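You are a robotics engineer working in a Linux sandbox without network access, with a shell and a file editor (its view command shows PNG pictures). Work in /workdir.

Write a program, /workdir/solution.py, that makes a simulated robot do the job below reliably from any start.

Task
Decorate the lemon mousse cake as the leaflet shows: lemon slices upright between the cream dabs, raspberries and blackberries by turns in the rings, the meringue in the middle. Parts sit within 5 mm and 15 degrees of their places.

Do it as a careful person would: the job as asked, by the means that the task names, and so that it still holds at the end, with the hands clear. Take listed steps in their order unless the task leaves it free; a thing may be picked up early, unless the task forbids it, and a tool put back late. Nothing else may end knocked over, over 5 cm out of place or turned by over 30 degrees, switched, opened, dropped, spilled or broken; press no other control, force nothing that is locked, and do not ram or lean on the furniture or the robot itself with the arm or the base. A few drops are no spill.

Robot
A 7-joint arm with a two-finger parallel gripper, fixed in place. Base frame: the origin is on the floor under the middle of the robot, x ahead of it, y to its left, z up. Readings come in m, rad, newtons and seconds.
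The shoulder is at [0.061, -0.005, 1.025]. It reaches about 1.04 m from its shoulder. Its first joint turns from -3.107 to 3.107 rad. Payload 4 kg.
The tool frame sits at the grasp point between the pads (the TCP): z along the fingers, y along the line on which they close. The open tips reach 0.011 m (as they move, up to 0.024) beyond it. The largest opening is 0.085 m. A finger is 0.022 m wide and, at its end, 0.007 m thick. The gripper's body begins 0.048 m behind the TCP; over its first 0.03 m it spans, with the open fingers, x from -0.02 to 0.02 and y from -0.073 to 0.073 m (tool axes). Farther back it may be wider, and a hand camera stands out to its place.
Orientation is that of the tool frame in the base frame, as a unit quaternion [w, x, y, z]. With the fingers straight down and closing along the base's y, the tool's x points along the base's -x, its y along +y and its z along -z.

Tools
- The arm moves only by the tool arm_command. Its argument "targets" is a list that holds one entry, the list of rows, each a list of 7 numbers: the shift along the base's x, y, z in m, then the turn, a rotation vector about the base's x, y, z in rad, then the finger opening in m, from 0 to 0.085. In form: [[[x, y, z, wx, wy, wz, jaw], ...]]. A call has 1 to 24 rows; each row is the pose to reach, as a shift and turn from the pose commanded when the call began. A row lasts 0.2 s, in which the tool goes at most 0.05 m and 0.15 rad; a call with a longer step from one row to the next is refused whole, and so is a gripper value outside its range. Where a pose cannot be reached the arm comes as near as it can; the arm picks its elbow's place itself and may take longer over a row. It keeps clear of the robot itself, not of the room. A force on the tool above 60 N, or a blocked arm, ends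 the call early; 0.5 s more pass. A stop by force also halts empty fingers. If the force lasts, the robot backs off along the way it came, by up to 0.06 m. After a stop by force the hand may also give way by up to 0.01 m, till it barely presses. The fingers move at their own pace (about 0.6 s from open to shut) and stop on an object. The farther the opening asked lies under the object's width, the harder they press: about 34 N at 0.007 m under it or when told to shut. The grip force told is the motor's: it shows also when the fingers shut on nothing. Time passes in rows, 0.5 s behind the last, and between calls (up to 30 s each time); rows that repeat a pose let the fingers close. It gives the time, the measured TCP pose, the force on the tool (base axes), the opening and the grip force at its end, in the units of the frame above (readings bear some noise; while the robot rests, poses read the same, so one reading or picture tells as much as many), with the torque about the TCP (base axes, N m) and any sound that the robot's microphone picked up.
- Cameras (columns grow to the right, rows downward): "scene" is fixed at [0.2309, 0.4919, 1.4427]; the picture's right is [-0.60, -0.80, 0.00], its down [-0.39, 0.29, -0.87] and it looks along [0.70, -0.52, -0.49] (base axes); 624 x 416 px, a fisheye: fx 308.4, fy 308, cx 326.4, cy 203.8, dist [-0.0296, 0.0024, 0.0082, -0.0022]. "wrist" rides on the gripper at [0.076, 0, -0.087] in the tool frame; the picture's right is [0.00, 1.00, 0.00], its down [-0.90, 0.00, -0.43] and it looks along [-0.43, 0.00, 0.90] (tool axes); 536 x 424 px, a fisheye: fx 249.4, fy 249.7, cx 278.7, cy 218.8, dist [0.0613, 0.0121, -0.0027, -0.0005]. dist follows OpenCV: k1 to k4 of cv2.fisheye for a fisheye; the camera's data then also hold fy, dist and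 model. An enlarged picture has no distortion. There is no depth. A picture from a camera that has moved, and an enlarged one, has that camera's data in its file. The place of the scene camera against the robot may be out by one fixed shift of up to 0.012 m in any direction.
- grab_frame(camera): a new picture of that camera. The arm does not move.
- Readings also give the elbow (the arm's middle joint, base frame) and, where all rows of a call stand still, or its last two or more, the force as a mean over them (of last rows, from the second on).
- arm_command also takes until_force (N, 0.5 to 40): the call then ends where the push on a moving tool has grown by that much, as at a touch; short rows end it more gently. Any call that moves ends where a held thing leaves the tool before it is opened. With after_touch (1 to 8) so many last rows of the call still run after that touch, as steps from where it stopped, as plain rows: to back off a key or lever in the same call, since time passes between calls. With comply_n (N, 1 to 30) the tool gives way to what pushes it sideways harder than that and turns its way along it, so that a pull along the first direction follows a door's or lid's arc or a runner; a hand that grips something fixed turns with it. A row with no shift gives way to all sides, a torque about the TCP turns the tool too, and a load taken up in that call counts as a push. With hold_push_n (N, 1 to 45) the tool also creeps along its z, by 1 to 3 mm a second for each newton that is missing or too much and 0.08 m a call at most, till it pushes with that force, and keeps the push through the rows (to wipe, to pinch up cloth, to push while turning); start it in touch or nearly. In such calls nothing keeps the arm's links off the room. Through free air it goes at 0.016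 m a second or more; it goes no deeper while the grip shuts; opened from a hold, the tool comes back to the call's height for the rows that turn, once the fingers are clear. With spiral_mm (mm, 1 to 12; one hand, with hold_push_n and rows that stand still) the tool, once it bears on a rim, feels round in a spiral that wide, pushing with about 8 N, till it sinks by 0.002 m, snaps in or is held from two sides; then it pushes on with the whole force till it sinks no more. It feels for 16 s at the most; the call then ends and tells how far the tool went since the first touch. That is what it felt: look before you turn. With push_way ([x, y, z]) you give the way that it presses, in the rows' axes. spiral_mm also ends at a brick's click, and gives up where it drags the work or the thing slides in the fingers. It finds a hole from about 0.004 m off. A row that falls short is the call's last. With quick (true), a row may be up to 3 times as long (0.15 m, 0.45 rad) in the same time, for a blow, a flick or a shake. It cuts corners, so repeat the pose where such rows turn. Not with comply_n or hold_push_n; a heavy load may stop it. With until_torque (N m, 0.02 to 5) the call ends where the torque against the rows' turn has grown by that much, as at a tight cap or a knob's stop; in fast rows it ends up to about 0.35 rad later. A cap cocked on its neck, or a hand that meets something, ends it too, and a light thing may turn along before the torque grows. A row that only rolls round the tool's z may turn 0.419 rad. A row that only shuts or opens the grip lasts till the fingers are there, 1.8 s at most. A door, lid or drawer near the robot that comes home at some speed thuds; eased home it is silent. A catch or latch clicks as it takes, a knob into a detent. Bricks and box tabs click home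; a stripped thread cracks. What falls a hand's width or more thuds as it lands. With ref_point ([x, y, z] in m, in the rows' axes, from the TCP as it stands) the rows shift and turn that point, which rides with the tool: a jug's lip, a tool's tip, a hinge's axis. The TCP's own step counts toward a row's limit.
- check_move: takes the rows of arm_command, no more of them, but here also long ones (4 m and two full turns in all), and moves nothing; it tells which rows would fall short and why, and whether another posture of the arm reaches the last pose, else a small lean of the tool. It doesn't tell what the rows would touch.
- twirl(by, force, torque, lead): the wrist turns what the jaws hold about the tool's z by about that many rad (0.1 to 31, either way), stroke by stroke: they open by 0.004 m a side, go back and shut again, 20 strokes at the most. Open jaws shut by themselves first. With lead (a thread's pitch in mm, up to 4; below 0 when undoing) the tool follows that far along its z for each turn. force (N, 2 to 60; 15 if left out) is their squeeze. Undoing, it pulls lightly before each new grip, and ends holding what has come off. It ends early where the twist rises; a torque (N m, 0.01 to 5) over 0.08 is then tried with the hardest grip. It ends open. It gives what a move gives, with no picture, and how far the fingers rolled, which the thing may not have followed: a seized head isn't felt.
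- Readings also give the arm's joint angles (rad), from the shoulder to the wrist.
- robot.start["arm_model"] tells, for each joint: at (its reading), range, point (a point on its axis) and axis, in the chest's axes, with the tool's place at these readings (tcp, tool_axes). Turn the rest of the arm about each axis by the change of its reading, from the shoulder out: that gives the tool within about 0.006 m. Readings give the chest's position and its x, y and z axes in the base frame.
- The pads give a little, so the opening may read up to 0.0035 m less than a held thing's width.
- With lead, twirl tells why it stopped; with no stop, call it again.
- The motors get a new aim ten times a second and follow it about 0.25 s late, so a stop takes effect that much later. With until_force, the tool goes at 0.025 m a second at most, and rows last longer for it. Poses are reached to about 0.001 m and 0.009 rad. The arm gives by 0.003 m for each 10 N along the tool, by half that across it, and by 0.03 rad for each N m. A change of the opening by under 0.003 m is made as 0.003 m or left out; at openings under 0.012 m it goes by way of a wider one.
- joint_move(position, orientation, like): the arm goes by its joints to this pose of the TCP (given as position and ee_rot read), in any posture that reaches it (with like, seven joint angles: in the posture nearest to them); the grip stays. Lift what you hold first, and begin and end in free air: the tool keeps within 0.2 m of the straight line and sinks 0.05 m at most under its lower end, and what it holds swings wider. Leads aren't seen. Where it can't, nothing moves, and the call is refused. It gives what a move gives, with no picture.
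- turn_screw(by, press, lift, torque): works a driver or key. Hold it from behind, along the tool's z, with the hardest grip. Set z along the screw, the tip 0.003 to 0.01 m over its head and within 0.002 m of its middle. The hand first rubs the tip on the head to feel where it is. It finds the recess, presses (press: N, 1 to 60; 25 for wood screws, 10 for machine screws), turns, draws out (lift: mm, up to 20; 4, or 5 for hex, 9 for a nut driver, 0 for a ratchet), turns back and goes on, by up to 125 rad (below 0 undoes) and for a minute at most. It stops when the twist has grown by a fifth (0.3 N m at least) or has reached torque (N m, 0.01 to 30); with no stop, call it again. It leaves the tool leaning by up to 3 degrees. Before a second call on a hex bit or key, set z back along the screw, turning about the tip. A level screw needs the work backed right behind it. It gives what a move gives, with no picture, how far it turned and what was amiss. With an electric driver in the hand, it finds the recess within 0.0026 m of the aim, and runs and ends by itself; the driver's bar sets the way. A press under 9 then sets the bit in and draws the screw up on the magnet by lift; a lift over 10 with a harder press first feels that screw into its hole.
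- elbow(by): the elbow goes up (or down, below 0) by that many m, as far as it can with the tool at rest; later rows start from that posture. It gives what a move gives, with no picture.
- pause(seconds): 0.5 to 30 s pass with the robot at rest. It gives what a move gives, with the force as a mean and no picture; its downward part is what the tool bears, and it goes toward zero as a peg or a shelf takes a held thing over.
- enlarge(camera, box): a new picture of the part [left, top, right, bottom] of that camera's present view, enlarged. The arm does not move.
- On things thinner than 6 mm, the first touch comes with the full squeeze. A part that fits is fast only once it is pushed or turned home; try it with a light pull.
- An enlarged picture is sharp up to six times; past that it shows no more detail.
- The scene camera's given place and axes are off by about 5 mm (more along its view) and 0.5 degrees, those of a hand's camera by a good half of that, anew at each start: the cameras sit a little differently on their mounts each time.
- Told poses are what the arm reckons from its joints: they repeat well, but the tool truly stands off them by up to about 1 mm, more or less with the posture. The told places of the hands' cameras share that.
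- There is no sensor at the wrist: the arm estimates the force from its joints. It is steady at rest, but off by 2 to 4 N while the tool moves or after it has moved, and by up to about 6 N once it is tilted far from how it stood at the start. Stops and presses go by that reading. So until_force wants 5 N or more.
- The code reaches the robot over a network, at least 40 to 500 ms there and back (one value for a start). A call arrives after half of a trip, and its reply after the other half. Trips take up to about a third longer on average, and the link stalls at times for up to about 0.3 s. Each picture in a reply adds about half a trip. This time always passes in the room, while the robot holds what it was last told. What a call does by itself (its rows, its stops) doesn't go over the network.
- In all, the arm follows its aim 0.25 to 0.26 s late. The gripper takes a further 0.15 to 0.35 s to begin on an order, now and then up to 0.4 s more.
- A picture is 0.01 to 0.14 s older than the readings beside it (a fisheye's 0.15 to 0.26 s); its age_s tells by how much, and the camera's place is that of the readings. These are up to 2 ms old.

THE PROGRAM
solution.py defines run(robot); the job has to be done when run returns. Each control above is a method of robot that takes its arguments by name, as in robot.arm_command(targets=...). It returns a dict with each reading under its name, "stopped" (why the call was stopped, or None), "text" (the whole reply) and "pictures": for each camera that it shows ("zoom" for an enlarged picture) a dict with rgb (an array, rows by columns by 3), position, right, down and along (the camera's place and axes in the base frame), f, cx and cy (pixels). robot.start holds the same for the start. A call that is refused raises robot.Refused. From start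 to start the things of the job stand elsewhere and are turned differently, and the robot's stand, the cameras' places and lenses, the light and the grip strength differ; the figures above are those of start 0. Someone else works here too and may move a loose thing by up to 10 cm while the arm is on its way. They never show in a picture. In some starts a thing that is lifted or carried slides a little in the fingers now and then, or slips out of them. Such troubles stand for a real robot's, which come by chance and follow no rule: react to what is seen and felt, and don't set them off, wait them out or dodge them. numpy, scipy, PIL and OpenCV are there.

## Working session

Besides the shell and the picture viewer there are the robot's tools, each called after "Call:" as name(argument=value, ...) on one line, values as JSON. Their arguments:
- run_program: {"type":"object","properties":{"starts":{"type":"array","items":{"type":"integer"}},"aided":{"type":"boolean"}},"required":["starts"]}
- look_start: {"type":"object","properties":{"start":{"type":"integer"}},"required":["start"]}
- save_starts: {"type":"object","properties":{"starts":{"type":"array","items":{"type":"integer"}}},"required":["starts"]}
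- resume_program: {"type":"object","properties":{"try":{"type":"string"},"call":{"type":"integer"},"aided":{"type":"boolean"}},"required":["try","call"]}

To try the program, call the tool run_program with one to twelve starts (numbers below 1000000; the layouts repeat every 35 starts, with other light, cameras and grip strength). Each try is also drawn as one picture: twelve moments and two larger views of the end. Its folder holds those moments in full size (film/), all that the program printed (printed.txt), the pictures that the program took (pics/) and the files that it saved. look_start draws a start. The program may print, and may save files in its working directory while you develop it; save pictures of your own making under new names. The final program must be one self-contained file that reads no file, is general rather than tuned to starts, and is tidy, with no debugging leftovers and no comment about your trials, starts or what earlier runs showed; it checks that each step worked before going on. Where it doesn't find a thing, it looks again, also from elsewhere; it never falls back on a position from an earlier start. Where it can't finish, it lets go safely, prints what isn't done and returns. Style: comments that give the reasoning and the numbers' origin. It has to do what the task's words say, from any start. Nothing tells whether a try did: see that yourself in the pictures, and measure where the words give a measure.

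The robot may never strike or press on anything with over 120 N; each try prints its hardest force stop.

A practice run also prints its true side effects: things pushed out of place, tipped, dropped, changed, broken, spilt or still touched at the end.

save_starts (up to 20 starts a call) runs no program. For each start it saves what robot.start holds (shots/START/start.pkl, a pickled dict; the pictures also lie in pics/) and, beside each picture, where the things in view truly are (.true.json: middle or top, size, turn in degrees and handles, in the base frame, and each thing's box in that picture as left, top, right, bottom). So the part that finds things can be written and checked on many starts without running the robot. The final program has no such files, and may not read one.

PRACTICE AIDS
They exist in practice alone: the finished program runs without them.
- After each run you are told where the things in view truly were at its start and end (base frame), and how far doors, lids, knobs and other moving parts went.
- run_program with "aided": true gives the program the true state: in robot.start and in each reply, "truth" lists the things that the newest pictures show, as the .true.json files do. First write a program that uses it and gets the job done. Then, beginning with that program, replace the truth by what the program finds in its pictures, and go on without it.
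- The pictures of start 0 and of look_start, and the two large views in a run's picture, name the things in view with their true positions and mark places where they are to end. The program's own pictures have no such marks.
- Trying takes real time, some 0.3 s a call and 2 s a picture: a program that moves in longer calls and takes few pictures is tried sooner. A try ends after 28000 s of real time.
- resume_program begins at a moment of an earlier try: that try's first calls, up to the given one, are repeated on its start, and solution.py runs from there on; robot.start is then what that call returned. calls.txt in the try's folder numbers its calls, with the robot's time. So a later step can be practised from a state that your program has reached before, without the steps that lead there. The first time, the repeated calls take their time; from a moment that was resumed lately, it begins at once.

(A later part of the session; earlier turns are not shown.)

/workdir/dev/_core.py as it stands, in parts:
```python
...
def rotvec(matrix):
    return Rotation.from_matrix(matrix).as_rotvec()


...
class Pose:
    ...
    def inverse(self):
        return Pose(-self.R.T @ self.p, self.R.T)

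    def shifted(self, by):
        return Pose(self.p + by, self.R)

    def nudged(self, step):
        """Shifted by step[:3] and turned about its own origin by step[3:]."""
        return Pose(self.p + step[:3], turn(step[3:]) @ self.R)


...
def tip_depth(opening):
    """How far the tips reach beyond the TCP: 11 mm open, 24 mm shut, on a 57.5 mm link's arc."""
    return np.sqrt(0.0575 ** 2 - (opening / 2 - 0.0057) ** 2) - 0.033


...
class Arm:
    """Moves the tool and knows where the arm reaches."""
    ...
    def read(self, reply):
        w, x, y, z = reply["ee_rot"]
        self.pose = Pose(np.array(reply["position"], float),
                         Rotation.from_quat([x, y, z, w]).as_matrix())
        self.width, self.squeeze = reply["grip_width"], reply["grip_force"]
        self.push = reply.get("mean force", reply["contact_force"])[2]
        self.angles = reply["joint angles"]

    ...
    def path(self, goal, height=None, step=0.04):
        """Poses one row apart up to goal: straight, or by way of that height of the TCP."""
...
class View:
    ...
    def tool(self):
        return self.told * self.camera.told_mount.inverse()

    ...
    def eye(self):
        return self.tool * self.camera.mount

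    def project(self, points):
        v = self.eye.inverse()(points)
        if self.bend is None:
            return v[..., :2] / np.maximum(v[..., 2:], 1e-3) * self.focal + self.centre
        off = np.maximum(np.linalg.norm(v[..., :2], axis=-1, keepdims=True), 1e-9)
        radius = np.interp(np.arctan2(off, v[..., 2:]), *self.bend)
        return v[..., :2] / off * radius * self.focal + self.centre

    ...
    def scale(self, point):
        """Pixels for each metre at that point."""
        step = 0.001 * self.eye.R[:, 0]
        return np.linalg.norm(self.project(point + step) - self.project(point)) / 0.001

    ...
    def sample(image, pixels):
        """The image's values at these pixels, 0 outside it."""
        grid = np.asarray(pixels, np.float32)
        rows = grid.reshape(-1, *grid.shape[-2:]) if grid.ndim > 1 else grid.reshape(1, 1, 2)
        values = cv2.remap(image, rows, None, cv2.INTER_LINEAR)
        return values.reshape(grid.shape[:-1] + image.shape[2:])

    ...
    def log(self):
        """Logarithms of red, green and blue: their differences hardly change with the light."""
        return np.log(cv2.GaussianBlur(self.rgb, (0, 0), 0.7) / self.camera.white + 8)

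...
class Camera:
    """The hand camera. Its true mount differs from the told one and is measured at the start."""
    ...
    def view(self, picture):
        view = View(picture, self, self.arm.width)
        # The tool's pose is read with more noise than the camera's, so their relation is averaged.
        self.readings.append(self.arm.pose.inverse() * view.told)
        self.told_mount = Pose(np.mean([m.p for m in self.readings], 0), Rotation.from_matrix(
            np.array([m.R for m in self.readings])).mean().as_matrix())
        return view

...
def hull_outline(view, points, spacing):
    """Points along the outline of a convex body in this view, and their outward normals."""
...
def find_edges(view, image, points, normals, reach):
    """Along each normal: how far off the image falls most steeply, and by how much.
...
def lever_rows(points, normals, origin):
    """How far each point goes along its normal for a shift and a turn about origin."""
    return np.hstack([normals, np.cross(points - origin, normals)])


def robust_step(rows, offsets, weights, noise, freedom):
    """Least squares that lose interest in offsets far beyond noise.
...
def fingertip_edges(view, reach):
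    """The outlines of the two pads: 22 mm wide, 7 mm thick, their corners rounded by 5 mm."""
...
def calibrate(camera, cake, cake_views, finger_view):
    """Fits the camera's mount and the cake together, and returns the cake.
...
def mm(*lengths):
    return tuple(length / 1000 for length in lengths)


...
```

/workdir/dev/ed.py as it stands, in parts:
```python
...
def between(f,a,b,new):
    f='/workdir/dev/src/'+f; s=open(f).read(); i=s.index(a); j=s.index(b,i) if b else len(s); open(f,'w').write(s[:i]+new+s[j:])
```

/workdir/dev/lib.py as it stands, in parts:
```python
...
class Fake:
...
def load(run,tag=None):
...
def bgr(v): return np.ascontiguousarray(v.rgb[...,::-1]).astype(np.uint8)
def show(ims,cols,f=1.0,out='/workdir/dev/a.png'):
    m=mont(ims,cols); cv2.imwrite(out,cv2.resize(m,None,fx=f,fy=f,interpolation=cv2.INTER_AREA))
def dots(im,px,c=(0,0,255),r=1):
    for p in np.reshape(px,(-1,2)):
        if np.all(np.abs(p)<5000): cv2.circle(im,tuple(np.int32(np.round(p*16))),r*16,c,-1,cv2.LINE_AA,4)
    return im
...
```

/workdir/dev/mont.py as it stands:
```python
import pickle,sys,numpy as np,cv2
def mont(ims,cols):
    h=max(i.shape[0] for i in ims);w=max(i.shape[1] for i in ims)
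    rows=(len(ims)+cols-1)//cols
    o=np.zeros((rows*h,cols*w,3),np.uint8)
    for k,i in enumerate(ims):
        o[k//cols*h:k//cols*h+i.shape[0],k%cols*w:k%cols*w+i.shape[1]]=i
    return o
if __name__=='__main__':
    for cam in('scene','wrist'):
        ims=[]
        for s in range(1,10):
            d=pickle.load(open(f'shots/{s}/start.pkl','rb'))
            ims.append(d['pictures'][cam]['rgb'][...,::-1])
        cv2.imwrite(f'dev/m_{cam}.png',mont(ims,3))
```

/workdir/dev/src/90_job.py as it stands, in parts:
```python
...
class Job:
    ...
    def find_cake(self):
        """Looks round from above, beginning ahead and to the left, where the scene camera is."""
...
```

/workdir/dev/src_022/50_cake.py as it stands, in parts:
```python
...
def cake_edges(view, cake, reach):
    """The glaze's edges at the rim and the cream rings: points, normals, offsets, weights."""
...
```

```bash
cd /workdir/dev && head -60 ../runs/025_start20/out.txt | cut -c1-200; cat lib.py
```

```text
[0 0] --- 0
[8 18] cake [0.5409 0.3414 0.8204] mount [-6.1117  1.9672  5.7927] white [1.0831 1.0255 0.8914]
[10 22] --- 0
[12 25] survey [0.5435 0.3401 0.8204] [1, 6, 3, 3] strays 0 placed 0 board True rack True leaflet True
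[12 25] choose 0.4394 [0.7593 0.0626 0.7608]
[16 31]    upright z 10.181 1.1981
[16 31]    raw tilt meringue 0 err [-0.6 -5.3  4.6] t0
[16 31] locate meringue [0.7694 0.0636 0.7504] tilt 0 misfit 1.23 100 err [ 0.4 -5.4  2.4] t0
[16 31]    raw tilt blackberry 21 err [-0.2 -6.   5. ] t0
[16 31] locate blackberry [0.8087 0.0974 0.7424] tilt 0 misfit 1.2091 64 err [ 1.7 -6.6  1.9] t0
[16 31] TROUBLE the meringue is not where it seemed at [0.5861 0.0598 0.9222] B meringue
[16 31] --- 1
[18 34] survey [0.5438 0.3399 0.8204] [1, 6, 3, 3] strays 0 placed 0 board True rack True leaflet True
[18 34] choose 1.4395 [0.7598 0.062  0.7608]
[22 41]    upright z 9.1754 1.1929
[22 41]    raw tilt meringue 0 err [-0.3 -5.4  3.6] t0
[22 41] locate meringue [0.7692 0.0636 0.7504] tilt 0 misfit 1.2024 98 err [ 0.2 -5.4  2.4] t0
[22 41]    raw tilt blackberry 18 err [ 0.3 -5.6  3.9] t0
[22 41] locate blackberry [0.808  0.1004 0.7424] tilt 0 misfit 1.2254 64 err [ 1.  -3.6  1.9] t0
[22 41] TROUBLE the meringue is not where it seemed at [0.5868 0.0588 0.9226] B meringue
[22 41] --- 2
[24 44] survey [0.5437 0.3401 0.8204] [1, 6, 3, 3] strays 0 placed 0 board True rack True leaflet True
[26 47] survey [0.5479 0.3429 0.8204] [1, 5, 3, 3] strays 0 placed 0 board True rack True leaflet True
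[28 51] survey [0.538  0.3364 0.8204] [2, 10, 2, 1] strays 0 placed 0 board True rack True leaflet True
[28 51] choose 0.4344 [ 0.737  -0.0029  0.7608]
[32 60]    upright z -3.8498 1.0674
[32 60]    raw tilt meringue 0 err [-20.3 -74.   -9.4] t0
[32 60] locate meringue [ 0.7474 -0.0047  0.7424] tilt 0 misfit 1.1356 42 err [-21.6 -73.7  -5.6] t0
[32 60] TROUBLE the meringue cannot be got at at [0.5775 0.0643 0.9143] B meringue
[32 60] --- 3
[34 66] survey [0.5434 0.3397 0.8204] [1, 6, 3, 3] strays 0 placed 0 board True rack True leaflet True
[36 69] survey [0.5478 0.343  0.8204] [1, 5, 3, 3] strays 0 placed 0 board True rack True leaflet True
[38 73] survey [0.5379 0.3361 0.8204] [2, 10, 2, 1] strays 0 placed 0 board True rack True leaflet True
[38 73] choose 1.4342 [ 0.7359 -0.0042  0.7608]
[42 80]    upright z 6.3936 1.1682
[42 80]    raw tilt meringue 0 err [-28.  -68.5   0.8] t0
[42 80] locate meringue [7.407e-01 2.000e-04 7.504e-01] tilt 0 misfit 1.1773 26 err [-28.3 -68.8   2.4] t0
[42 80] TROUBLE the meringue is not where it seemed at [ 0.6346 -0.103   0.922 ] B meringue
[42 80] --- 4
[44 84] survey [0.5437 0.3396 0.8204] [1, 6, 3, 3] strays 0 placed 0 board True rack True leaflet True
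[46 87] survey [0.5479 0.3428 0.8204] [1, 5, 3, 3] strays 0 placed 0 board True rack True leaflet True
[48 91] survey [0.538  0.3362 0.8204] [1, 10, 2, 1] strays 0 placed 0 board True rack True leaflet True
[48 91] choose 2.4374 [0.749  0.0646 0.7608]
[52 98]    upright z -2.5226 0.9887
[52 98]    raw tilt meringue 0 err [-27.7 -11.5  -8.1] t0
[52 98] locate meringue [0.7408 0.0585 0.7424] tilt 0 misfit 1.0353 16 err [-28.2 -10.5  -5.6] t0
[52 98] TROUBLE the meringue is not where it seemed at [0.5766 0.0609 0.9228] B meringue
[52 98] --- 5
[54 102] survey [0.5437 0.3394 0.8204] [1, 6, 3, 3] strays 0 placed 0 board True rack True leaflet True
[56 105] survey [0.5469 0.3463 0.8204] [1, 5, 3, 3] strays 0 placed 0 board True rack True leaflet True
[58 109] survey [0.5381 0.3359 0.8204] [1, 10, 2, 1] strays 0 placed 0 board True rack True leaflet True
[58 109] choose 3.4375 [0.7497 0.0634 0.7608]
[62 116]    upright z -15.5981 1.2774
[62 116]    raw tilt meringue 120 err [-31.7  -7.6 -41.2] t0
[62 116] locate meringue [0.7476 0.0522 0.7308] tilt 120 misfit 0.9561 22 err [-31.7  -7.6 -41.2] t0
[62 116] TROUBLE the meringue is not where it seemed at [0.6324 0.1496 0.9229] B meringue
[62 116] --- 6
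[64 119] survey [0.5437 0.3396 0.8204] [1, 6, 3, 3] strays 0 placed 0 board True rack True leaflet True
[66 122] survey [0.5476 0.3427 0.8204] [1, 5, 3, 3] strays 0 placed 0 board True rack True leaflet True
[68 126] survey [0.5379 0.3362 0.8204] [2, 10, 2, 1] strays 0 placed 0 board True rack True leaflet True
import glob, pickle, os, sys
import numpy as np, cv2
_src=''.join(open(f).read() for f in sorted(glob.glob('/workdir/dev/src/*.py')))
_h=open('/workdir/dev/harness.py').read(); open('/workdir/dev/_core.py','w').write(_src+_h[:_h.index('_main = run')])
sys.path.insert(0,'/workdir/dev')
from _core import *
import _core
from mont import mont
np.set_printoptions(precision=4,suppress=True,linewidth=170)
class Fake:
    Refused=Exception
def load(run,tag=None):
    L=pickle.load(open(f'/workdir/runs/{run}/log.pkl','rb'))
    r=Fake(); r.start=L[0]['reply']; arm=Arm(r); cam=Camera(r,arm); V=[]
    files=iter(sorted((f for f in glob.glob(f'/workdir/runs/{run}/pics/*.png') if not os.path.basename(f).startswith('000')),key=lambda f:int(os.path.basename(f).split('_')[0])))
    for e in L[1:]:
        rep=e['reply']
        if 'grip_width' in rep: arm.read(rep)
        for k,p in (rep.get('pictures') or {}).items():
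            f=next(files,None)
            if f is None or tag and not e['tag'].startswith(tag): continue
            p=dict(p); p['rgb']=cv2.imread(f)[...,::-1]
            v=cam.view(p); v.tag=e['tag']; v.truth=rep.get('truth'); v.n=e['n']; v.run=run; v.file=f; v.armpose=arm.pose; V.append(v)
    return cam,V
def bgr(v): return np.ascontiguousarray(v.rgb[...,::-1]).astype(np.uint8)
def show(ims,cols,f=1.0,out='/workdir/dev/a.png'):
    m=mont(ims,cols); cv2.imwrite(out,cv2.resize(m,None,fx=f,fy=f,interpolation=cv2.INTER_AREA))
def dots(im,px,c=(0,0,255),r=1):
    for p in np.reshape(px,(-1,2)):
        if np.all(np.abs(p)<5000): cv2.circle(im,tuple(np.int32(np.round(p*16))),r*16,c,-1,cv2.LINE_AA,4)
    return im
def thing(v,name): return [t for t in v.truth if name in t['name']]
def old(run,kind='fisheye'):
    L=pickle.load(open(f'/workdir/runs/{run}/log.pkl','rb'))
    r=Fake(); r.start=pickle.load(open('/workdir/shots/0/start.pkl','rb')); arm=Arm(r); cam=Camera(r,arm); V=[]
    for e in L:
        if (e['pic'].get('model')=='fisheye')==(kind=='fisheye'):
            v=View(e['pic'],cam,e['w']); v.truth=e['truth']; v.run=run; V.append(v)
    return cam,V
def ready(run):
    cam,V=load(run); C=[v for v in V if v.tag=='cake']; T=[v for v in V if v.tag=='tips'][1]
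    cake=calibrate(cam,find_cake(V[0]),C[1:3],T)
    for v in V:
        for k in('log','yellow','warm','purple','free'): v.__dict__.pop(k,None)
    return cam,V,cake
def jet(x,a,b): return cv2.applyColorMap(np.uint8(np.clip((x-a)*255/(b-a),0,255)),cv2.COLORMAP_JET)

def job_views(run,tags=None):
    """views of a job run, with the camera calibrated as the job did"""
    L=pickle.load(open(f'/workdir/runs/{run}/log.pkl','rb'))
    r=Fake(); r.start=L[0]['reply']; arm=Arm(r); cam=Camera(r,arm); V=[]
    files=iter(sorted((f for f in glob.glob(f'/workdir/runs/{run}/pics/*.png') if not os.path.basename(f).startswith('000')),key=lambda f:int(os.path.basename(f).split('_')[0])))
    for e in L[1:]:
        rep=e['reply']
        if 'grip_width' in rep: arm.read(rep)
        for k,p in (rep.get('pictures') or {}).items():
            f=next(files,None); keep=f and (not tags or e['tag'].startswith(tuple(tags)+('cake','tips')))
            p=dict(p); p['rgb']=cv2.imread(f)[...,::-1] if keep else np.zeros((2,2,3))
            v=cam.view(p)
            if keep: v.tag=e['tag']; v.truth=rep.get('truth'); v.n=e['n']; v.run=run; v.file=f; v.armpose=arm.pose; v.dbg=e.get('dbg'); V.append(v)
    C=[v for v in V if v.tag=='cake'][-2:]; T=[v for v in V if v.tag=='tips'][-1]
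    cake=calibrate(cam,find_cake(C[0]),C,T)
    return cam,[v for v in V if v.tag not in('cake','tips')],cake
def crop(v,p,r,size=260,im=None):
    im=bgr(v) if im is None else im; u=v.project(p); k=size/2/(r*v.scale(p))
    return cv2.warpAffine(im,np.array([[k,0,size/2-k*u[0]],[0,k,size/2-k*u[1]]]),(size,size),flags=cv2.INTER_AREA)

def replay(run,n,tags=('leaflet','survey','A ','B ','hover','inspect')):
    """camera, world, planner and views of a job run as they were at call n"""
    cam,V,cake=job_views(run,tags); w=World(cake,cam.arm.shoulder); P=Planner(cam.arm,cam,w)
    S=[v for v in V if v.tag in('leaflet','survey') and v.n<=n]
    for v in S[:2]+S[-1:]:
        w.track_cake(v); w.read_table(v)
    return cam,w,P,V
```

```bash
cd /workdir/dev && cat > /tmp/t.py <<'E'
from lib import *
cam,V=load('025_start20',None)
V=[v for v in V if v.n<14]
for v in V: print(v.n,v.tag,v.file[-22:],v.rgb.shape)
show([cv2.resize(bgr(v),(420,420)) if v.bend is None else cv2.resize(bgr(v),(530,420)) for v in V[:6]],3)
E
PYTHONPATH=. timeout 200 python /tmp/t.py; grep -h "^\[[0-9]* [0-9]*\] cake" ../runs/0{19,2}*/out.txt | cut -c1-120
```

```text
[8 18] cake [0.5434 0.2516 0.8187] mount [-1.8792  1.1114  2.6648] white [1.0653 1.0445 0.8902]
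[9 19] cake [0.5133 0.1793 0.8183] mount [ 5.6391  1.08   -4.5784] white [1.0896 1.021  0.8894]
[12 39] cake [0.5811 0.3998 0.8185] mount [-1.2462 -0.0566  3.1918] white [1.0923 1.0325 0.8752]
[9 19] cake [0.5845 0.3448 0.8186] mount [-0.7733 -0.1751  0.562 ] white [0.9995 1.0261 0.9744]
[9 21] cake [0.5397 0.2742 0.8184] mount [-0.4355 -0.2875 -2.9411] white [1.0247 1.0364 0.9389]
[9 18] cake [0.4955 0.3887 0.8187] mount [-0.3246 -0.6926  2.6593] white [1.081  1.0207 0.8983]
[9 21] cake [0.5427 0.2375 0.8184] mount [-0.524  -1.9397  2.0882] white [1.0135 1.0191 0.9675]
[9 19] cake [0.5844 0.3449 0.8187] mount [-0.7762 -0.2075  0.5409] white [1.0003 1.028  0.9717]
[8 17] cake [0.4134 0.4578 0.8193] mount [ 2.8486 -2.2922  0.2758] white [1.0356 1.0341 0.9303]
[9 19] cake [0.5241 0.3277 0.8189] mount [ 1.2636 -0.3984  2.6066] white [1.0279 1.0266 0.9455]
[9 21] cake [0.5395 0.2743 0.8184] mount [-0.4165 -0.2496 -3.0013] white [1.022  1.0382 0.9398]
[9 18] cake [0.4956 0.3887 0.8187] mount [-0.3173 -0.7422  2.7218] white [1.0848 1.0187 0.8965]
[9 21] cake [0.5428 0.2375 0.8185] mount [-0.5573 -1.9853  2.1618] white [1.0106 1.02   0.9694]
[8 17] cake [0.4136 0.4578 0.8193] mount [ 2.6673 -2.4607  0.1781] white [1.0359 1.0345 0.9296]
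[12 38] cake [0.5287 0.3809 0.818 ] mount [ 1.771   0.6281 -0.1956] white [1.0398 1.0301 0.9301]
[9 19] cake [0.4934 0.382  0.8184] mount [-1.9206 -0.7429  3.8838] white [1.1009 1.0132 0.8858]
[9 19] cake [0.5276 0.4533 0.8184] mount [ 2.1152 -0.642  -4.5022] white [1.0127 1.011  0.9764]
[9 21] cake [0.5395 0.2743 0.8184] mount [-0.362  -0.3004 -2.9826] white [1.0231 1.0366 0.9403]
[9 18] cake [0.4955 0.3887 0.8187] mount [-0.325  -0.6915  2.6588] white [1.081  1.0207 0.8983]
[8 17] cake [0.4133 0.4577 0.8192] mount [ 2.85   -2.3631  0.3103] white [1.0366 1.0347 0.9287]
[12 38] cake [0.5287 0.3809 0.818 ] mount [ 1.6553  0.8438 -0.2488] white [1.0408 1.0296 0.9296]
[9 19] cake [0.4936 0.3819 0.8186] mount [-2.0025 -0.5489  3.9734] white [1.1004 1.018  0.8816]
[9 19] cake [0.5276 0.4532 0.8185] mount [ 2.204  -0.5856 -4.5708] white [1.0105 1.0114 0.9782]
[9 18] cake [0.4769 0.4433 0.8184] mount [-1.1417  3.8744  2.3079] white [0.9824 1.0166 1.001 ]
[9 21] cake [0.5396 0.2744 0.8184] mount [-0.4214 -0.1989 -3.0095] white [1.0242 1.036  0.9397]
[12 38] cake [0.5287 0.3809 0.818 ] mount [ 1.7564  0.6775 -0.1761] white [1.0382 1.0317 0.9301]
[9 19] cake [0.4934 0.3819 0.8184] mount [-1.9843 -0.8075  3.8538] white [1.099  1.0176 0.8834]
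[9 18] cake [0.4768 0.4432 0.8182] mount [-1.1672  3.9456  2.2939] white [0.9816 1.0152 1.0032]
[9 21] cake [0.5395 0.2743 0.8184] mount [-0.304  -0.1881 -2.9747] white [1.0235 1.0347 0.9418]
[8 18] cake [0.5409 0.3414 0.8204] mount [-6.1117  1.9672  5.7927] white [1.0831 1.0255 0.8914]
[8 18] cake [0.5561 0.3351 0.8185] mount [ 1.0000e-03 -3.3730e-01  4.4443e+00] white [0.9573 1.0285 1.0141]
[9 21] cake [0.494  0.3376 0.8188] mount [ 3.7676 -0.6108  1.0854] white [1.0249 1.0371 0.938 ]
[9 20] cake [0.4836 0.2416 0.8182] mount [-1.7719 -3.9326  1.7778] white [1.024  1.0304 0.9456]
[9 19] cake [0.5397 0.3571 0.8185] mount [ 0.2751 -2.0577  7.1867] white [1.0343 1.0322 0.9335]
[9 18] cake [0.4904 0.3206 0.8189] mount [ 1.5168 -1.318  -0.0276] white [1.0631 1.0252 0.9117]Traceback (most recent call last):
  File "/tmp/t.py", line 1, in <module>
    from lib import *
  File "/workdir/dev/lib.py", line 2, in <module>
    import numpy as np, cv2
ModuleNotFoundError: No module named 'cv2'
```

View /workdir/dev/a.png

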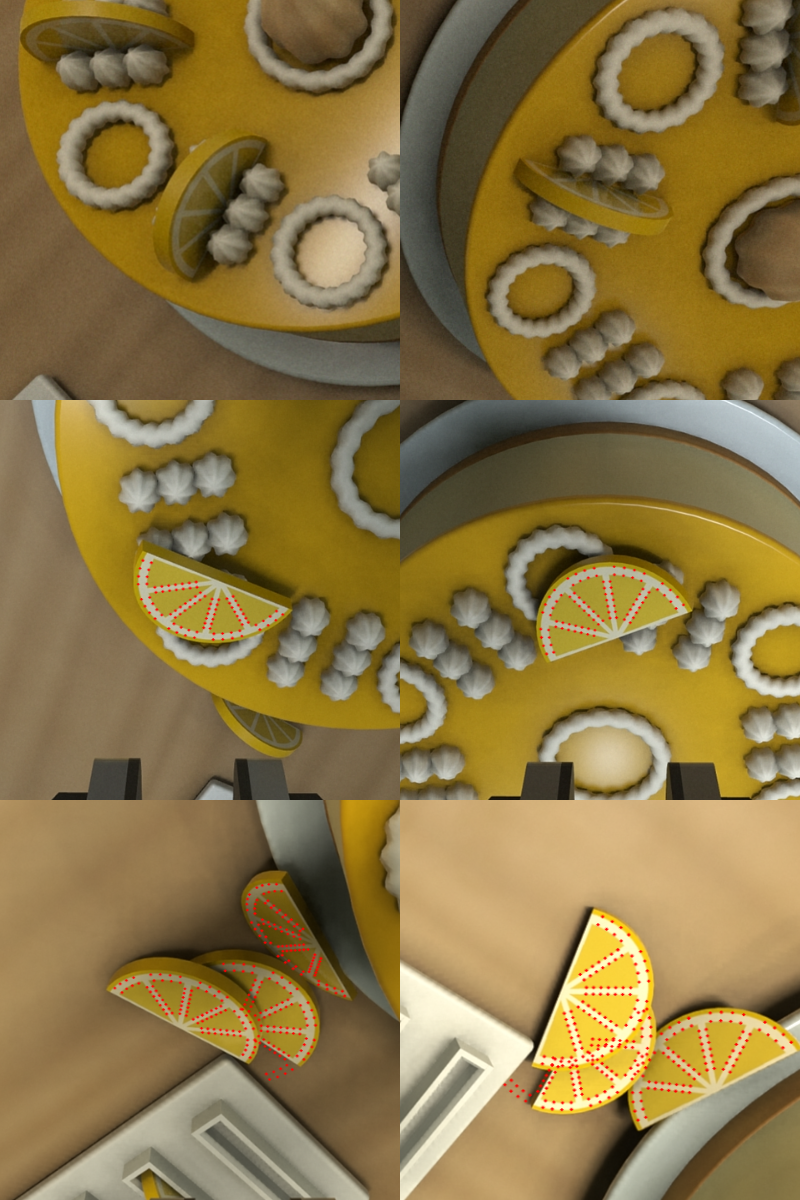

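```bash
cd /workdir/dev && echo $PYTHONPATH; cat > py <<'E'
#!/bin/bash
PYTHONPATH=/workdir/dev:$PYTHONPATH timeout ${T:-500} python "$@"
E
chmod +x py; ./py /tmp/t.py
```

```text
2  t20/pics/003_wrist.png (424, 536, 3)
4 cake rt20/pics/005_zoom.png (536, 536, 3)
7 cake rt20/pics/009_zoom.png (536, 536, 3)
8 tips rt20/pics/010_zoom.png (536, 536, 3)
10 leaflet t20/pics/013_wrist.png (424, 536, 3)
12 survey t20/pics/015_wrist.png (424, 536, 3)
```

View /workdir/dev/a.png

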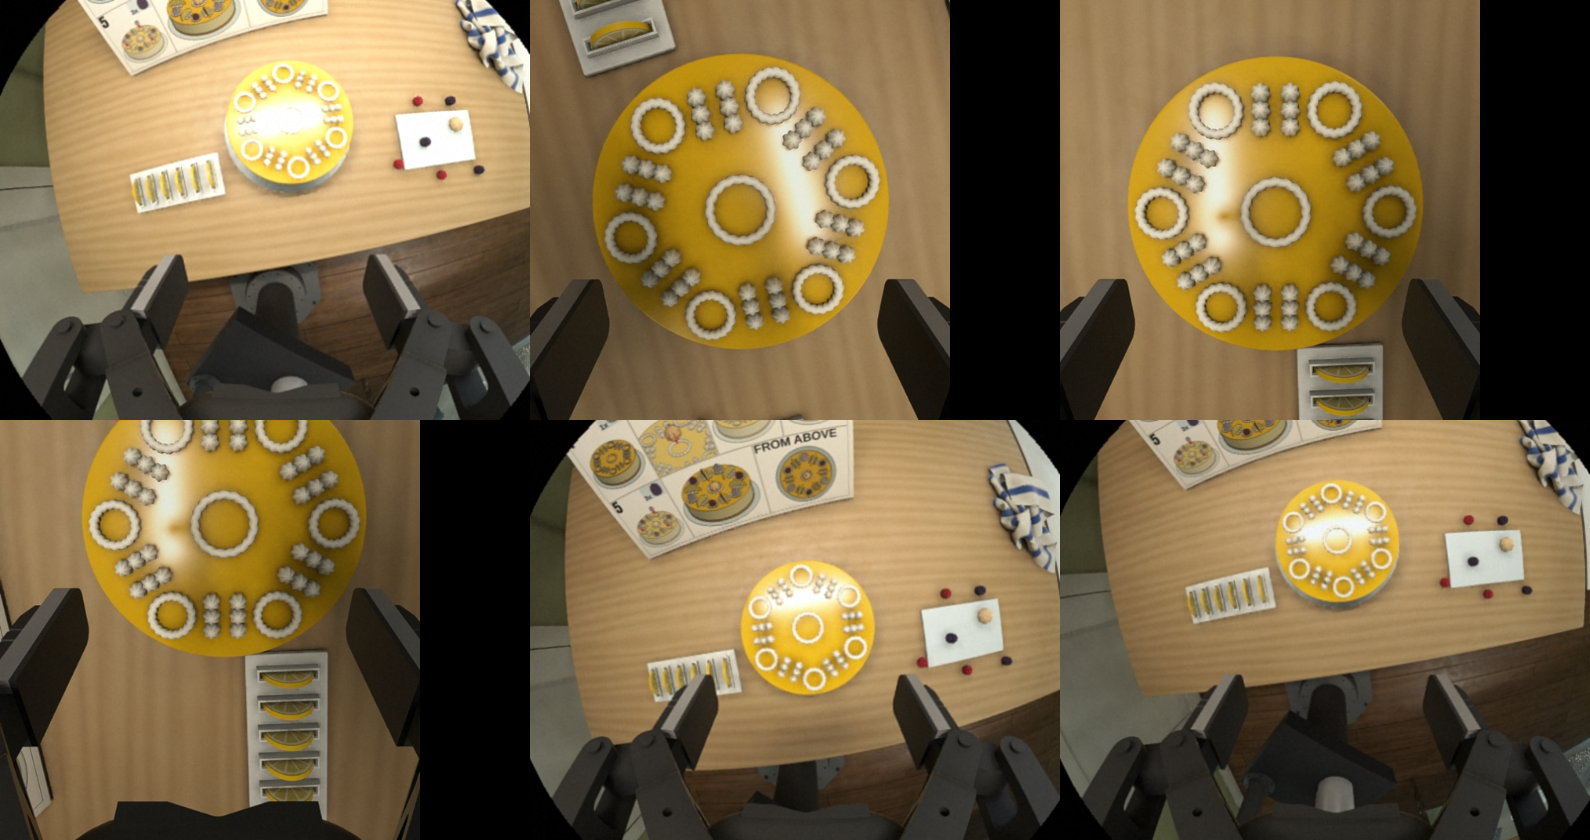

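```bash
cd /workdir/dev && cat > /tmp/t.py <<'E'
from lib import *
cam,V=load('025_start20',None) if 0 else (None,None)
import lib
def early(run):
    L=pickle.load(open(f'/workdir/runs/{run}/log.pkl','rb'))
    r=Fake(); r.start=L[0]['reply']; arm=Arm(r); cam=Camera(r,arm); V=[]
    files=iter(sorted((f for f in glob.glob(f'/workdir/runs/{run}/pics/*.png') if not os.path.basename(f).startswith('000')),key=lambda f:int(os.path.basename(f).split('_')[0])))
    for e in L[1:]:
        rep=e['reply']
        if 'grip_width' in rep: arm.read(rep)
        for k,p in (rep.get('pictures') or {}).items():
            f=next(files,None); p=dict(p); p['rgb']=cv2.imread(f)[...,::-1]
            v=cam.view(p); v.tag=e['tag']; v.truth=rep.get('truth'); v.n=e['n']; V.append(v)
            if v.tag=='tips': return cam,V
cam,V=early('025_start20')
C=[v for v in V if v.tag=='cake'][-2:]; T=V[-1]
ims=[]
def draw():
    im=cv2.resize(bgr(T),None,fx=2,fy=2); im=np.uint8(255*(im/255.)**0.6)
    p,n,o,w=fingertip_edges(T,0.002); dots(im,T.project(p)*2+.5,(0,0,255)); dots(im,T.project(p+n*o[:,None])[w>0]*2+.5,(0,255,0)); ims.append(im[380:780])
cam.mount=cam.told_mount; draw()
cake=calibrate(cam,find_cake(C[0]),C,T); draw()
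print(cake.p,(cam.mount.p-cam.told_mount.p)*1e3,np.degrees(rotvec(cam.mount.R@cam.told_mount.R.T)))
show(ims,1)
E
./py /tmp/t.py
```

```text
[0.5409 0.3411 0.8276] [-7.4576 -6.0783 -2.594 ] [-0.117   1.2194 -2.5227]
```

View /workdir/dev/a.png

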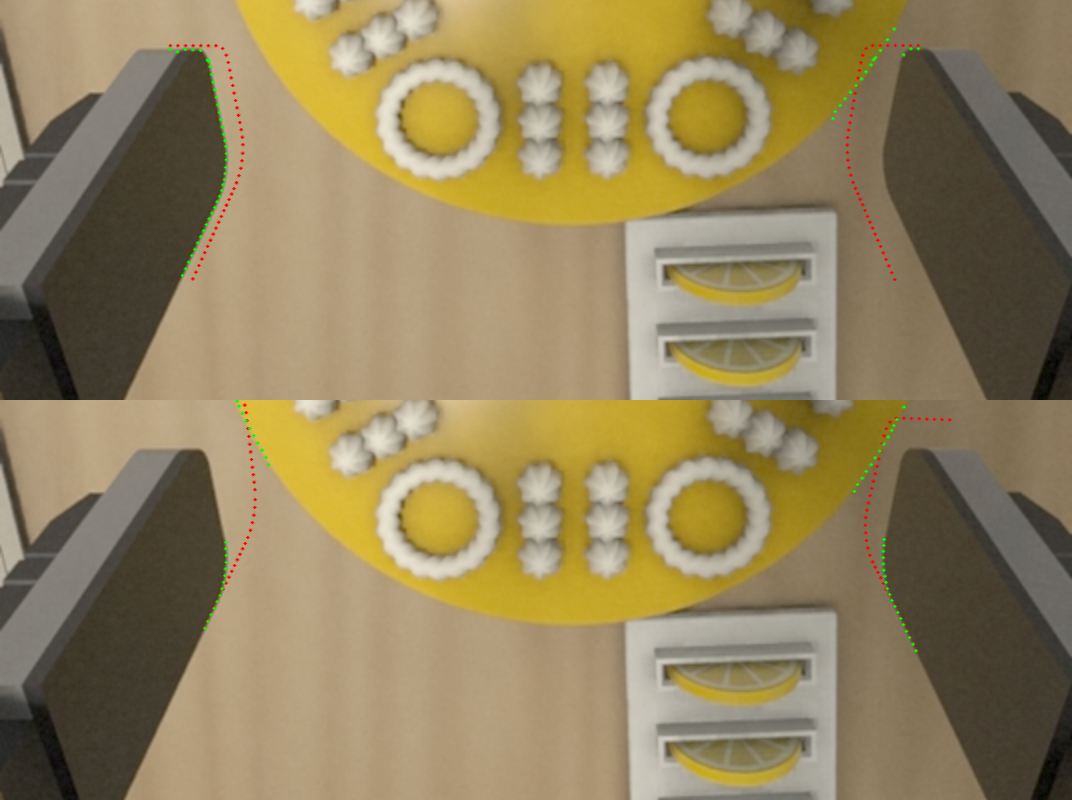

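```bash
cd /workdir/dev && cp -r src src_025 && cat ed.py && cat > /tmp/e.py <<'E'
from ed import *
between('src/50_cake.py','def fingertip_edges','    # The top of the cream rings','''def fingertip_outline(view):
    """Points and normals round the pads: 22 mm wide, 7 mm thick, with corners rounded by 5 mm."""
    tip, arc = tip_depth(view.opening), np.linspace(0, np.pi / 2, 7)
    corner = np.c_[0.006 + 0.005 * np.cos(arc), tip - 0.005 + 0.005 * np.sin(arc)]
    face = np.vstack([corner, [0.011, tip - 0.037]])
    face = np.vstack([face, face * [-1, 1]])
    parts = []
    for side in (1, -1):
        pad = np.vstack([np.insert(face, 1, side * (view.opening / 2 + y), 1)
                         for y in (0.0002, 0.0072)])
        points, normals = hull_outline(view, view.tool(pad), 0.001)
        # Only towards the gap and the tip is there no finger behind the pad.
        clear = ((side * normals @ view.tool.R[:, 1] < 0.3)
                 & (view.tool.inverse()(points)[:, 2] > tip - 0.022))
        parts.append((points[clear], normals[clear]))
    return map(np.vstack, zip(*parts))


def fingertip_edges(view, reach):
    """The pads' outlines as the picture has them. In red, all behind them is brighter than they."""
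    points, normals = fingertip_outline(view)
    offsets, rise = find_edges(view, -view.log[..., 0], points, normals, reach)
    return points, normals, offsets, 1.0 * (rise > 0.15)


def fingertip_shift(view):
    """The shift of the camera in the tool frame, up to 12 mm, that best explains the pads."""
    points, normals = fingertip_outline(view)
    shifts = np.array(list(product(np.arange(-12, 13) * 0.001, repeat=3)))
    points = points - (shifts @ view.tool.R.T)[:, None]
    red = cv2.GaussianBlur(view.log[..., 0], (0, 0), 0.0003 * view.scale(view.tool.p))
    outside, inside = (view.sample(red, view.project(points + by * normals))
                       for by in (0.0005, -0.0005))
    return shifts[np.argmax(np.clip(outside - inside, -0.3, 0.3).sum(1))]


def calibrate(camera, cake, cake_views, finger_view):
    """Fits the camera's mount and the cake together, and returns the cake.

    The cake, seen from several sides, tells how the camera is turned. The fingertips tell
    where it sits, to a quarter of a millimetre. The mount is told to about 3 mm and 0.3 degrees.
    """
    camera.mount = camera.told_mount
    camera.mount = camera.mount.shifted(fingertip_shift(finger_view))
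    cake = find_cake(cake_views[0]) or cake
    freedom = np.array([0.01, 0.01, 0.01, 0, 0, 0.1] + [0.004] * 3 + [0.006] * 3)
    for reach in (0.008, 0.005, 0.003, 0.002, 0.002, 0.0015):
        rows, offsets, weights = [], [], []
        for view in cake_views + [finger_view]:
            on_hand = view is finger_view
            points, normals, offset, weight = (fingertip_edges(view, 0.0015) if on_hand
                                               else cake_edges(view, cake, reach))
            by_eye = -lever_rows(points, normals, view.eye.p)
            rows.append(np.hstack([lever_rows(points, normals, cake.p) * (not on_hand),
                                   by_eye[:, :3] @ view.tool.R, by_eye[:, 3:] @ view.tool.R]))
            offsets.append(offset)
            # The pads' edges are some ten times truer than those of piped cream.
            weights.append(weight * (100 if on_hand else 1))
        step = robust_step(np.vstack(rows), np.concatenate(offsets), np.concatenate(weights),
                           0.0004, freedom)
        cake, camera.mount = cake.nudged(step[:6]), camera.mount.nudged(step[6:])
''')
E
./py /tmp/e.py; cat >> lib.py <<'E'

def early(run):
    L=pickle.load(open(f'/workdir/runs/{run}/log.pkl','rb'))
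    r=Fake(); r.start=L[0]['reply']; arm=Arm(r); cam=Camera(r,arm); V=[]
    files=iter(sorted((f for f in glob.glob(f'/workdir/runs/{run}/pics/*.png') if not os.path.basename(f).startswith('000')),key=lambda f:int(os.path.basename(f).split('_')[0])))
    for e in L[1:]:
        rep=e['reply']
        if 'grip_width' in rep: arm.read(rep)
        for k,p in (rep.get('pictures') or {}).items():
            f=next(files,None); p=dict(p); p['rgb']=cv2.imread(f)[...,::-1]
            v=cam.view(p); v.tag=e['tag']; v.truth=rep.get('truth'); v.n=e['n']; V.append(v)
            if v.tag=='tips': return cam,V
E
cat > t_cal.py <<'E'
from lib import *
import time
seen=set()
for r in sorted(sum([glob.glob(f'/workdir/runs/{p}*') for p in sys.argv[1:]],[]),reverse=True):
    run=r[14:]
    if run[4:] in seen or not os.path.exists(r+'/log.pkl'): continue
    try: cam,V=early(run)
    except Exception as e: continue
    C=[v for v in V if v.tag=='cake'][-2:]; T=V[-1]
    if len(C)<2: continue
    seen.add(run[4:]); t=time.time(); cam.mount=cam.told_mount; s=fingertip_shift(T)
    cake=calibrate(cam,find_cake(C[0]),C,T); t=time.time()-t
    p,n,o,w=fingertip_edges(T,0.0015)
    tr=[x for x in (C[0].truth or []) if 'mousse' in x['name']]
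    print(run,'%.1fs'%t,np.round((cake.p-tr[0]['centre']-[0,0,.034])*1e3,1) if tr else cake.p,s*1e3,np.round((cam.mount.p-cam.told_mount.p)*1e3,1),np.round(np.degrees(rotvec(cam.mount.R@cam.told_mount.R.T)),2),'met %.2f'%np.mean(w*(abs(o)<0.0003)))
E
./py t_cal.py 01 02
```

```text
def sub(f,a,b,n=1):
    f='/workdir/dev/src/'+f; s=open(f).read(); assert s.count(a)>=1,(f,a); open(f,'w').write(s.replace(a,b) if n==0 else s.replace(a,b,n))
def between(f,a,b,new):
    f='/workdir/dev/src/'+f; s=open(f).read(); i=s.index(a); j=s.index(b,i) if b else len(s); open(f,'w').write(s[:i]+new+s[j:])Traceback (most recent call last):
  File "/tmp/e.py", line 2, in <module>
    between('src/50_cake.py','def fingertip_edges','    # The top of the cream rings','''def fingertip_outline(view):
    ~~~~~~~^^^^^^^^^^^^^^^^^^^^^^^^^^^^^^^^^^^^^^^^^^^^^^^^^^^^^^^^^^^^^^^^^^^^^^^^^^^^^^^^^^^^^^^^^^^^^^^^^^^^^^^^^^
        """Points and normals round the pads: 22 mm wide, 7 mm thick, with corners rounded by 5 mm."""
        ^^^^^^^^^^^^^^^^^^^^^^^^^^^^^^^^^^^^^^^^^^^^^^^^^^^^^^^^^^^^^^^^^^^^^^^^^^^^^^^^^^^^^^^^^^^^^^
    ...<58 lines>...
            cake, camera.mount = cake.nudged(step[:6]), camera.mount.nudged(step[6:])
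            ^^^^^^^^^^^^^^^^^^^^^^^^^^^^^^^^^^^^^^^^^^^^^^^^^^^^^^^^^^^^^^^^^^^^^^^^^
    ''')
    ^^^^
  File "/workdir/dev/ed.py", line 4, in between
    f='/workdir/dev/src/'+f; s=open(f).read(); i=s.index(a); j=s.index(b,i) if b else len(s); open(f,'w').write(s[:i]+new+s[j:])
                               ~~~~^^^
FileNotFoundError: [Errno 2] No such file or directory: '/workdir/dev/src/src/50_cake.py'
Traceback (most recent call last):
  File "/workdir/dev/t_cal.py", line 11, in <module>
    seen.add(run[4:]); t=time.time(); cam.mount=cam.told_mount; s=fingertip_shift(T)
                                                                  ^^^^^^^^^^^^^^^
NameError: name 'fingertip_shift' is not defined. Did you mean: 'fingertip_edges'?
```

```bash
cd /workdir/dev && sed -i "s#'src/50_cake.py'#'50_cake.py'#" /tmp/e.py && ./py /tmp/e.py && ./py t_cal.py 01 02
```

```text
025_start27 0.5s [0.4 0.6 0.9] [ 2. -2. -1.] [ 1.5 -1.3 -0. ] [ 0.14 -0.03  0.34] met 0.94
025_start26 0.4s [-0.3  0.1  0.4] [ 1. -2.  6.] [ 0.3 -2.1  7.2] [-0.18 -0.04 -0.04] met 0.93
025_start24 0.4s [ 0.6 -0.4  0.1] [-1. -4.  2.] [-1.8 -3.9  1.8] [-0.01  0.22  0.15] met 0.94
025_start22 0.4s [ 0.  -1.4  0.7] [ 4. -1.  1.] [ 3.8 -0.7  1.1] [ 0.02  0.12 -0.02] met 0.92
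025_start21 0.4s [1.1 0.1 0.5] [1. 0. 4.] [-0.  -0.3  4.5] [-0.07  0.28 -0.13] met 0.93
025_start20 0.4s [-0.1 -0.7  0.2] [-5. -1.  8.] [-5.6 -1.6  8.4] [-0.08  0.14 -0.04] met 0.98
024_start2 0.4s [-0.5 -0.7  0.3] [ 0.  0. -3.] [-0.3 -0.4 -2.8] [-0.23  0.03  0.1 ] met 0.94
024_start17 0.4s [0.8 0.2 0.1] [-1.  3.  2.] [-1.2  4.   2.3] [ 0.45 -0.17  0.25] met 0.93
024_start14 0.4s [-0.6 -0.1  0.4] [-1. -1.  4.] [-2.  -0.8  3.9] [0.1  0.44 0.13] met 0.94
024_start13 0.4s [-1.3 -0.1 -0.1] [ 2.  0. -2.] [ 1.7  0.7 -0.1] [ 0.22 -0.46  0.09] met 0.93
023_start16 0.4s [-0.4 -0.8  0.5] [ 2. -1. -6.] [ 2.2 -0.6 -4.5] [ 0.23 -0.37  0.06] met 0.93
023_start10 0.4s [0.3 0.7 1.1] [ 4. -2. -1.] [ 2.8 -2.4  0.4] [-0.15 -0.02 -0.08] met 0.94
022_start4 0.4s [-0.4  0.7  0.6] [ 0. -2.  2.] [-0.4 -0.7  2.7] [ 0.4  -0.03  0.33] met 0.93
021_start5 0.4s [-0.2  0.5  0.4] [ 0. -2.  1.] [-0.6 -2.   2.2] [ 0.17 -0.14 -0.09] met 0.95
021_start12 0.4s [0.1 0.7 0.9] [1. 0. 2.] [ 1.2 -0.4  2.7] [ 0.12 -0.37 -0.08] met 0.93
021_start1 0.4s [-0.6 -0.1  0.6] [-1.  0.  0.] [-0.8 -0.2  0.6] [ 0.15 -0.15 -0.25] met 0.93
019_start8 0.4s [ 0.1 -0.2  0.4] [-1. -1.  3.] [-1.3 -0.1  3.2] [ 0.33 -0.06 -0.06] met 0.94
019_start7 0.5s [-0.7 -0.7  0.2] [ 6.  1. -6.] [ 5.6  1.1 -4.5] [ 0.   -0.22 -0.17] met 0.99
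019_start25 0.4s [-0.6  0.6  0.7] [-2.  1.  3.] [-1.9  1.1  2.7] [ 0.   -0.12  0.2 ] met 0.93
018_start3 0.3s [0.3 0.5 0.6] [ 1. -3. -2.] [ 1.1 -3.2 -2.2] [-0.22 -0.07  0.26] met 0.93
018_start19 0.3s [-0.4  0.1  0.8] [-2. -5.  5.] [-1.8 -5.1  5.1] [ 0.17 -0.14 -0.14] met 0.97
018_start18 0.3s [-0.2 -0.1  0.2] [-2. -2.  0.] [-1.8 -2.8 -0.4] [-0.05  0.16 -0.13] met 0.95
018_start15 0.3s [ 0.4 -0.1  1. ] [ 1. -1. -1.] [ 0.3 -0.8  0.5] [ 0.1  -0.14  0.01] met 0.92
017_start6 0.4s [-0.7  0.3  0.2] [ 1.  1. -5.] [ 1.   1.1 -4.8] [ 0.02 -0.15 -0.08] met 0.99
017_start11 0.4s [0.7 0.4 0.9] [ 1. -2. -3.] [ 1.2 -2.4 -1.9] [ 0.08 -0.46 -0.05] met 0.94
016_start9 0.4s [ 0.1 -0.1  0.7] [ 3.  1. -2.] [ 3.   1.2 -2.9] [0.05 0.03 0.34] met 0.93
015_start0 0.4s [ 0.6 -0.3  0.1] [ 1. -2. -1.] [ 0.7 -2.9 -0.3] [-0.26 -0.06 -0.15] met 0.94
```

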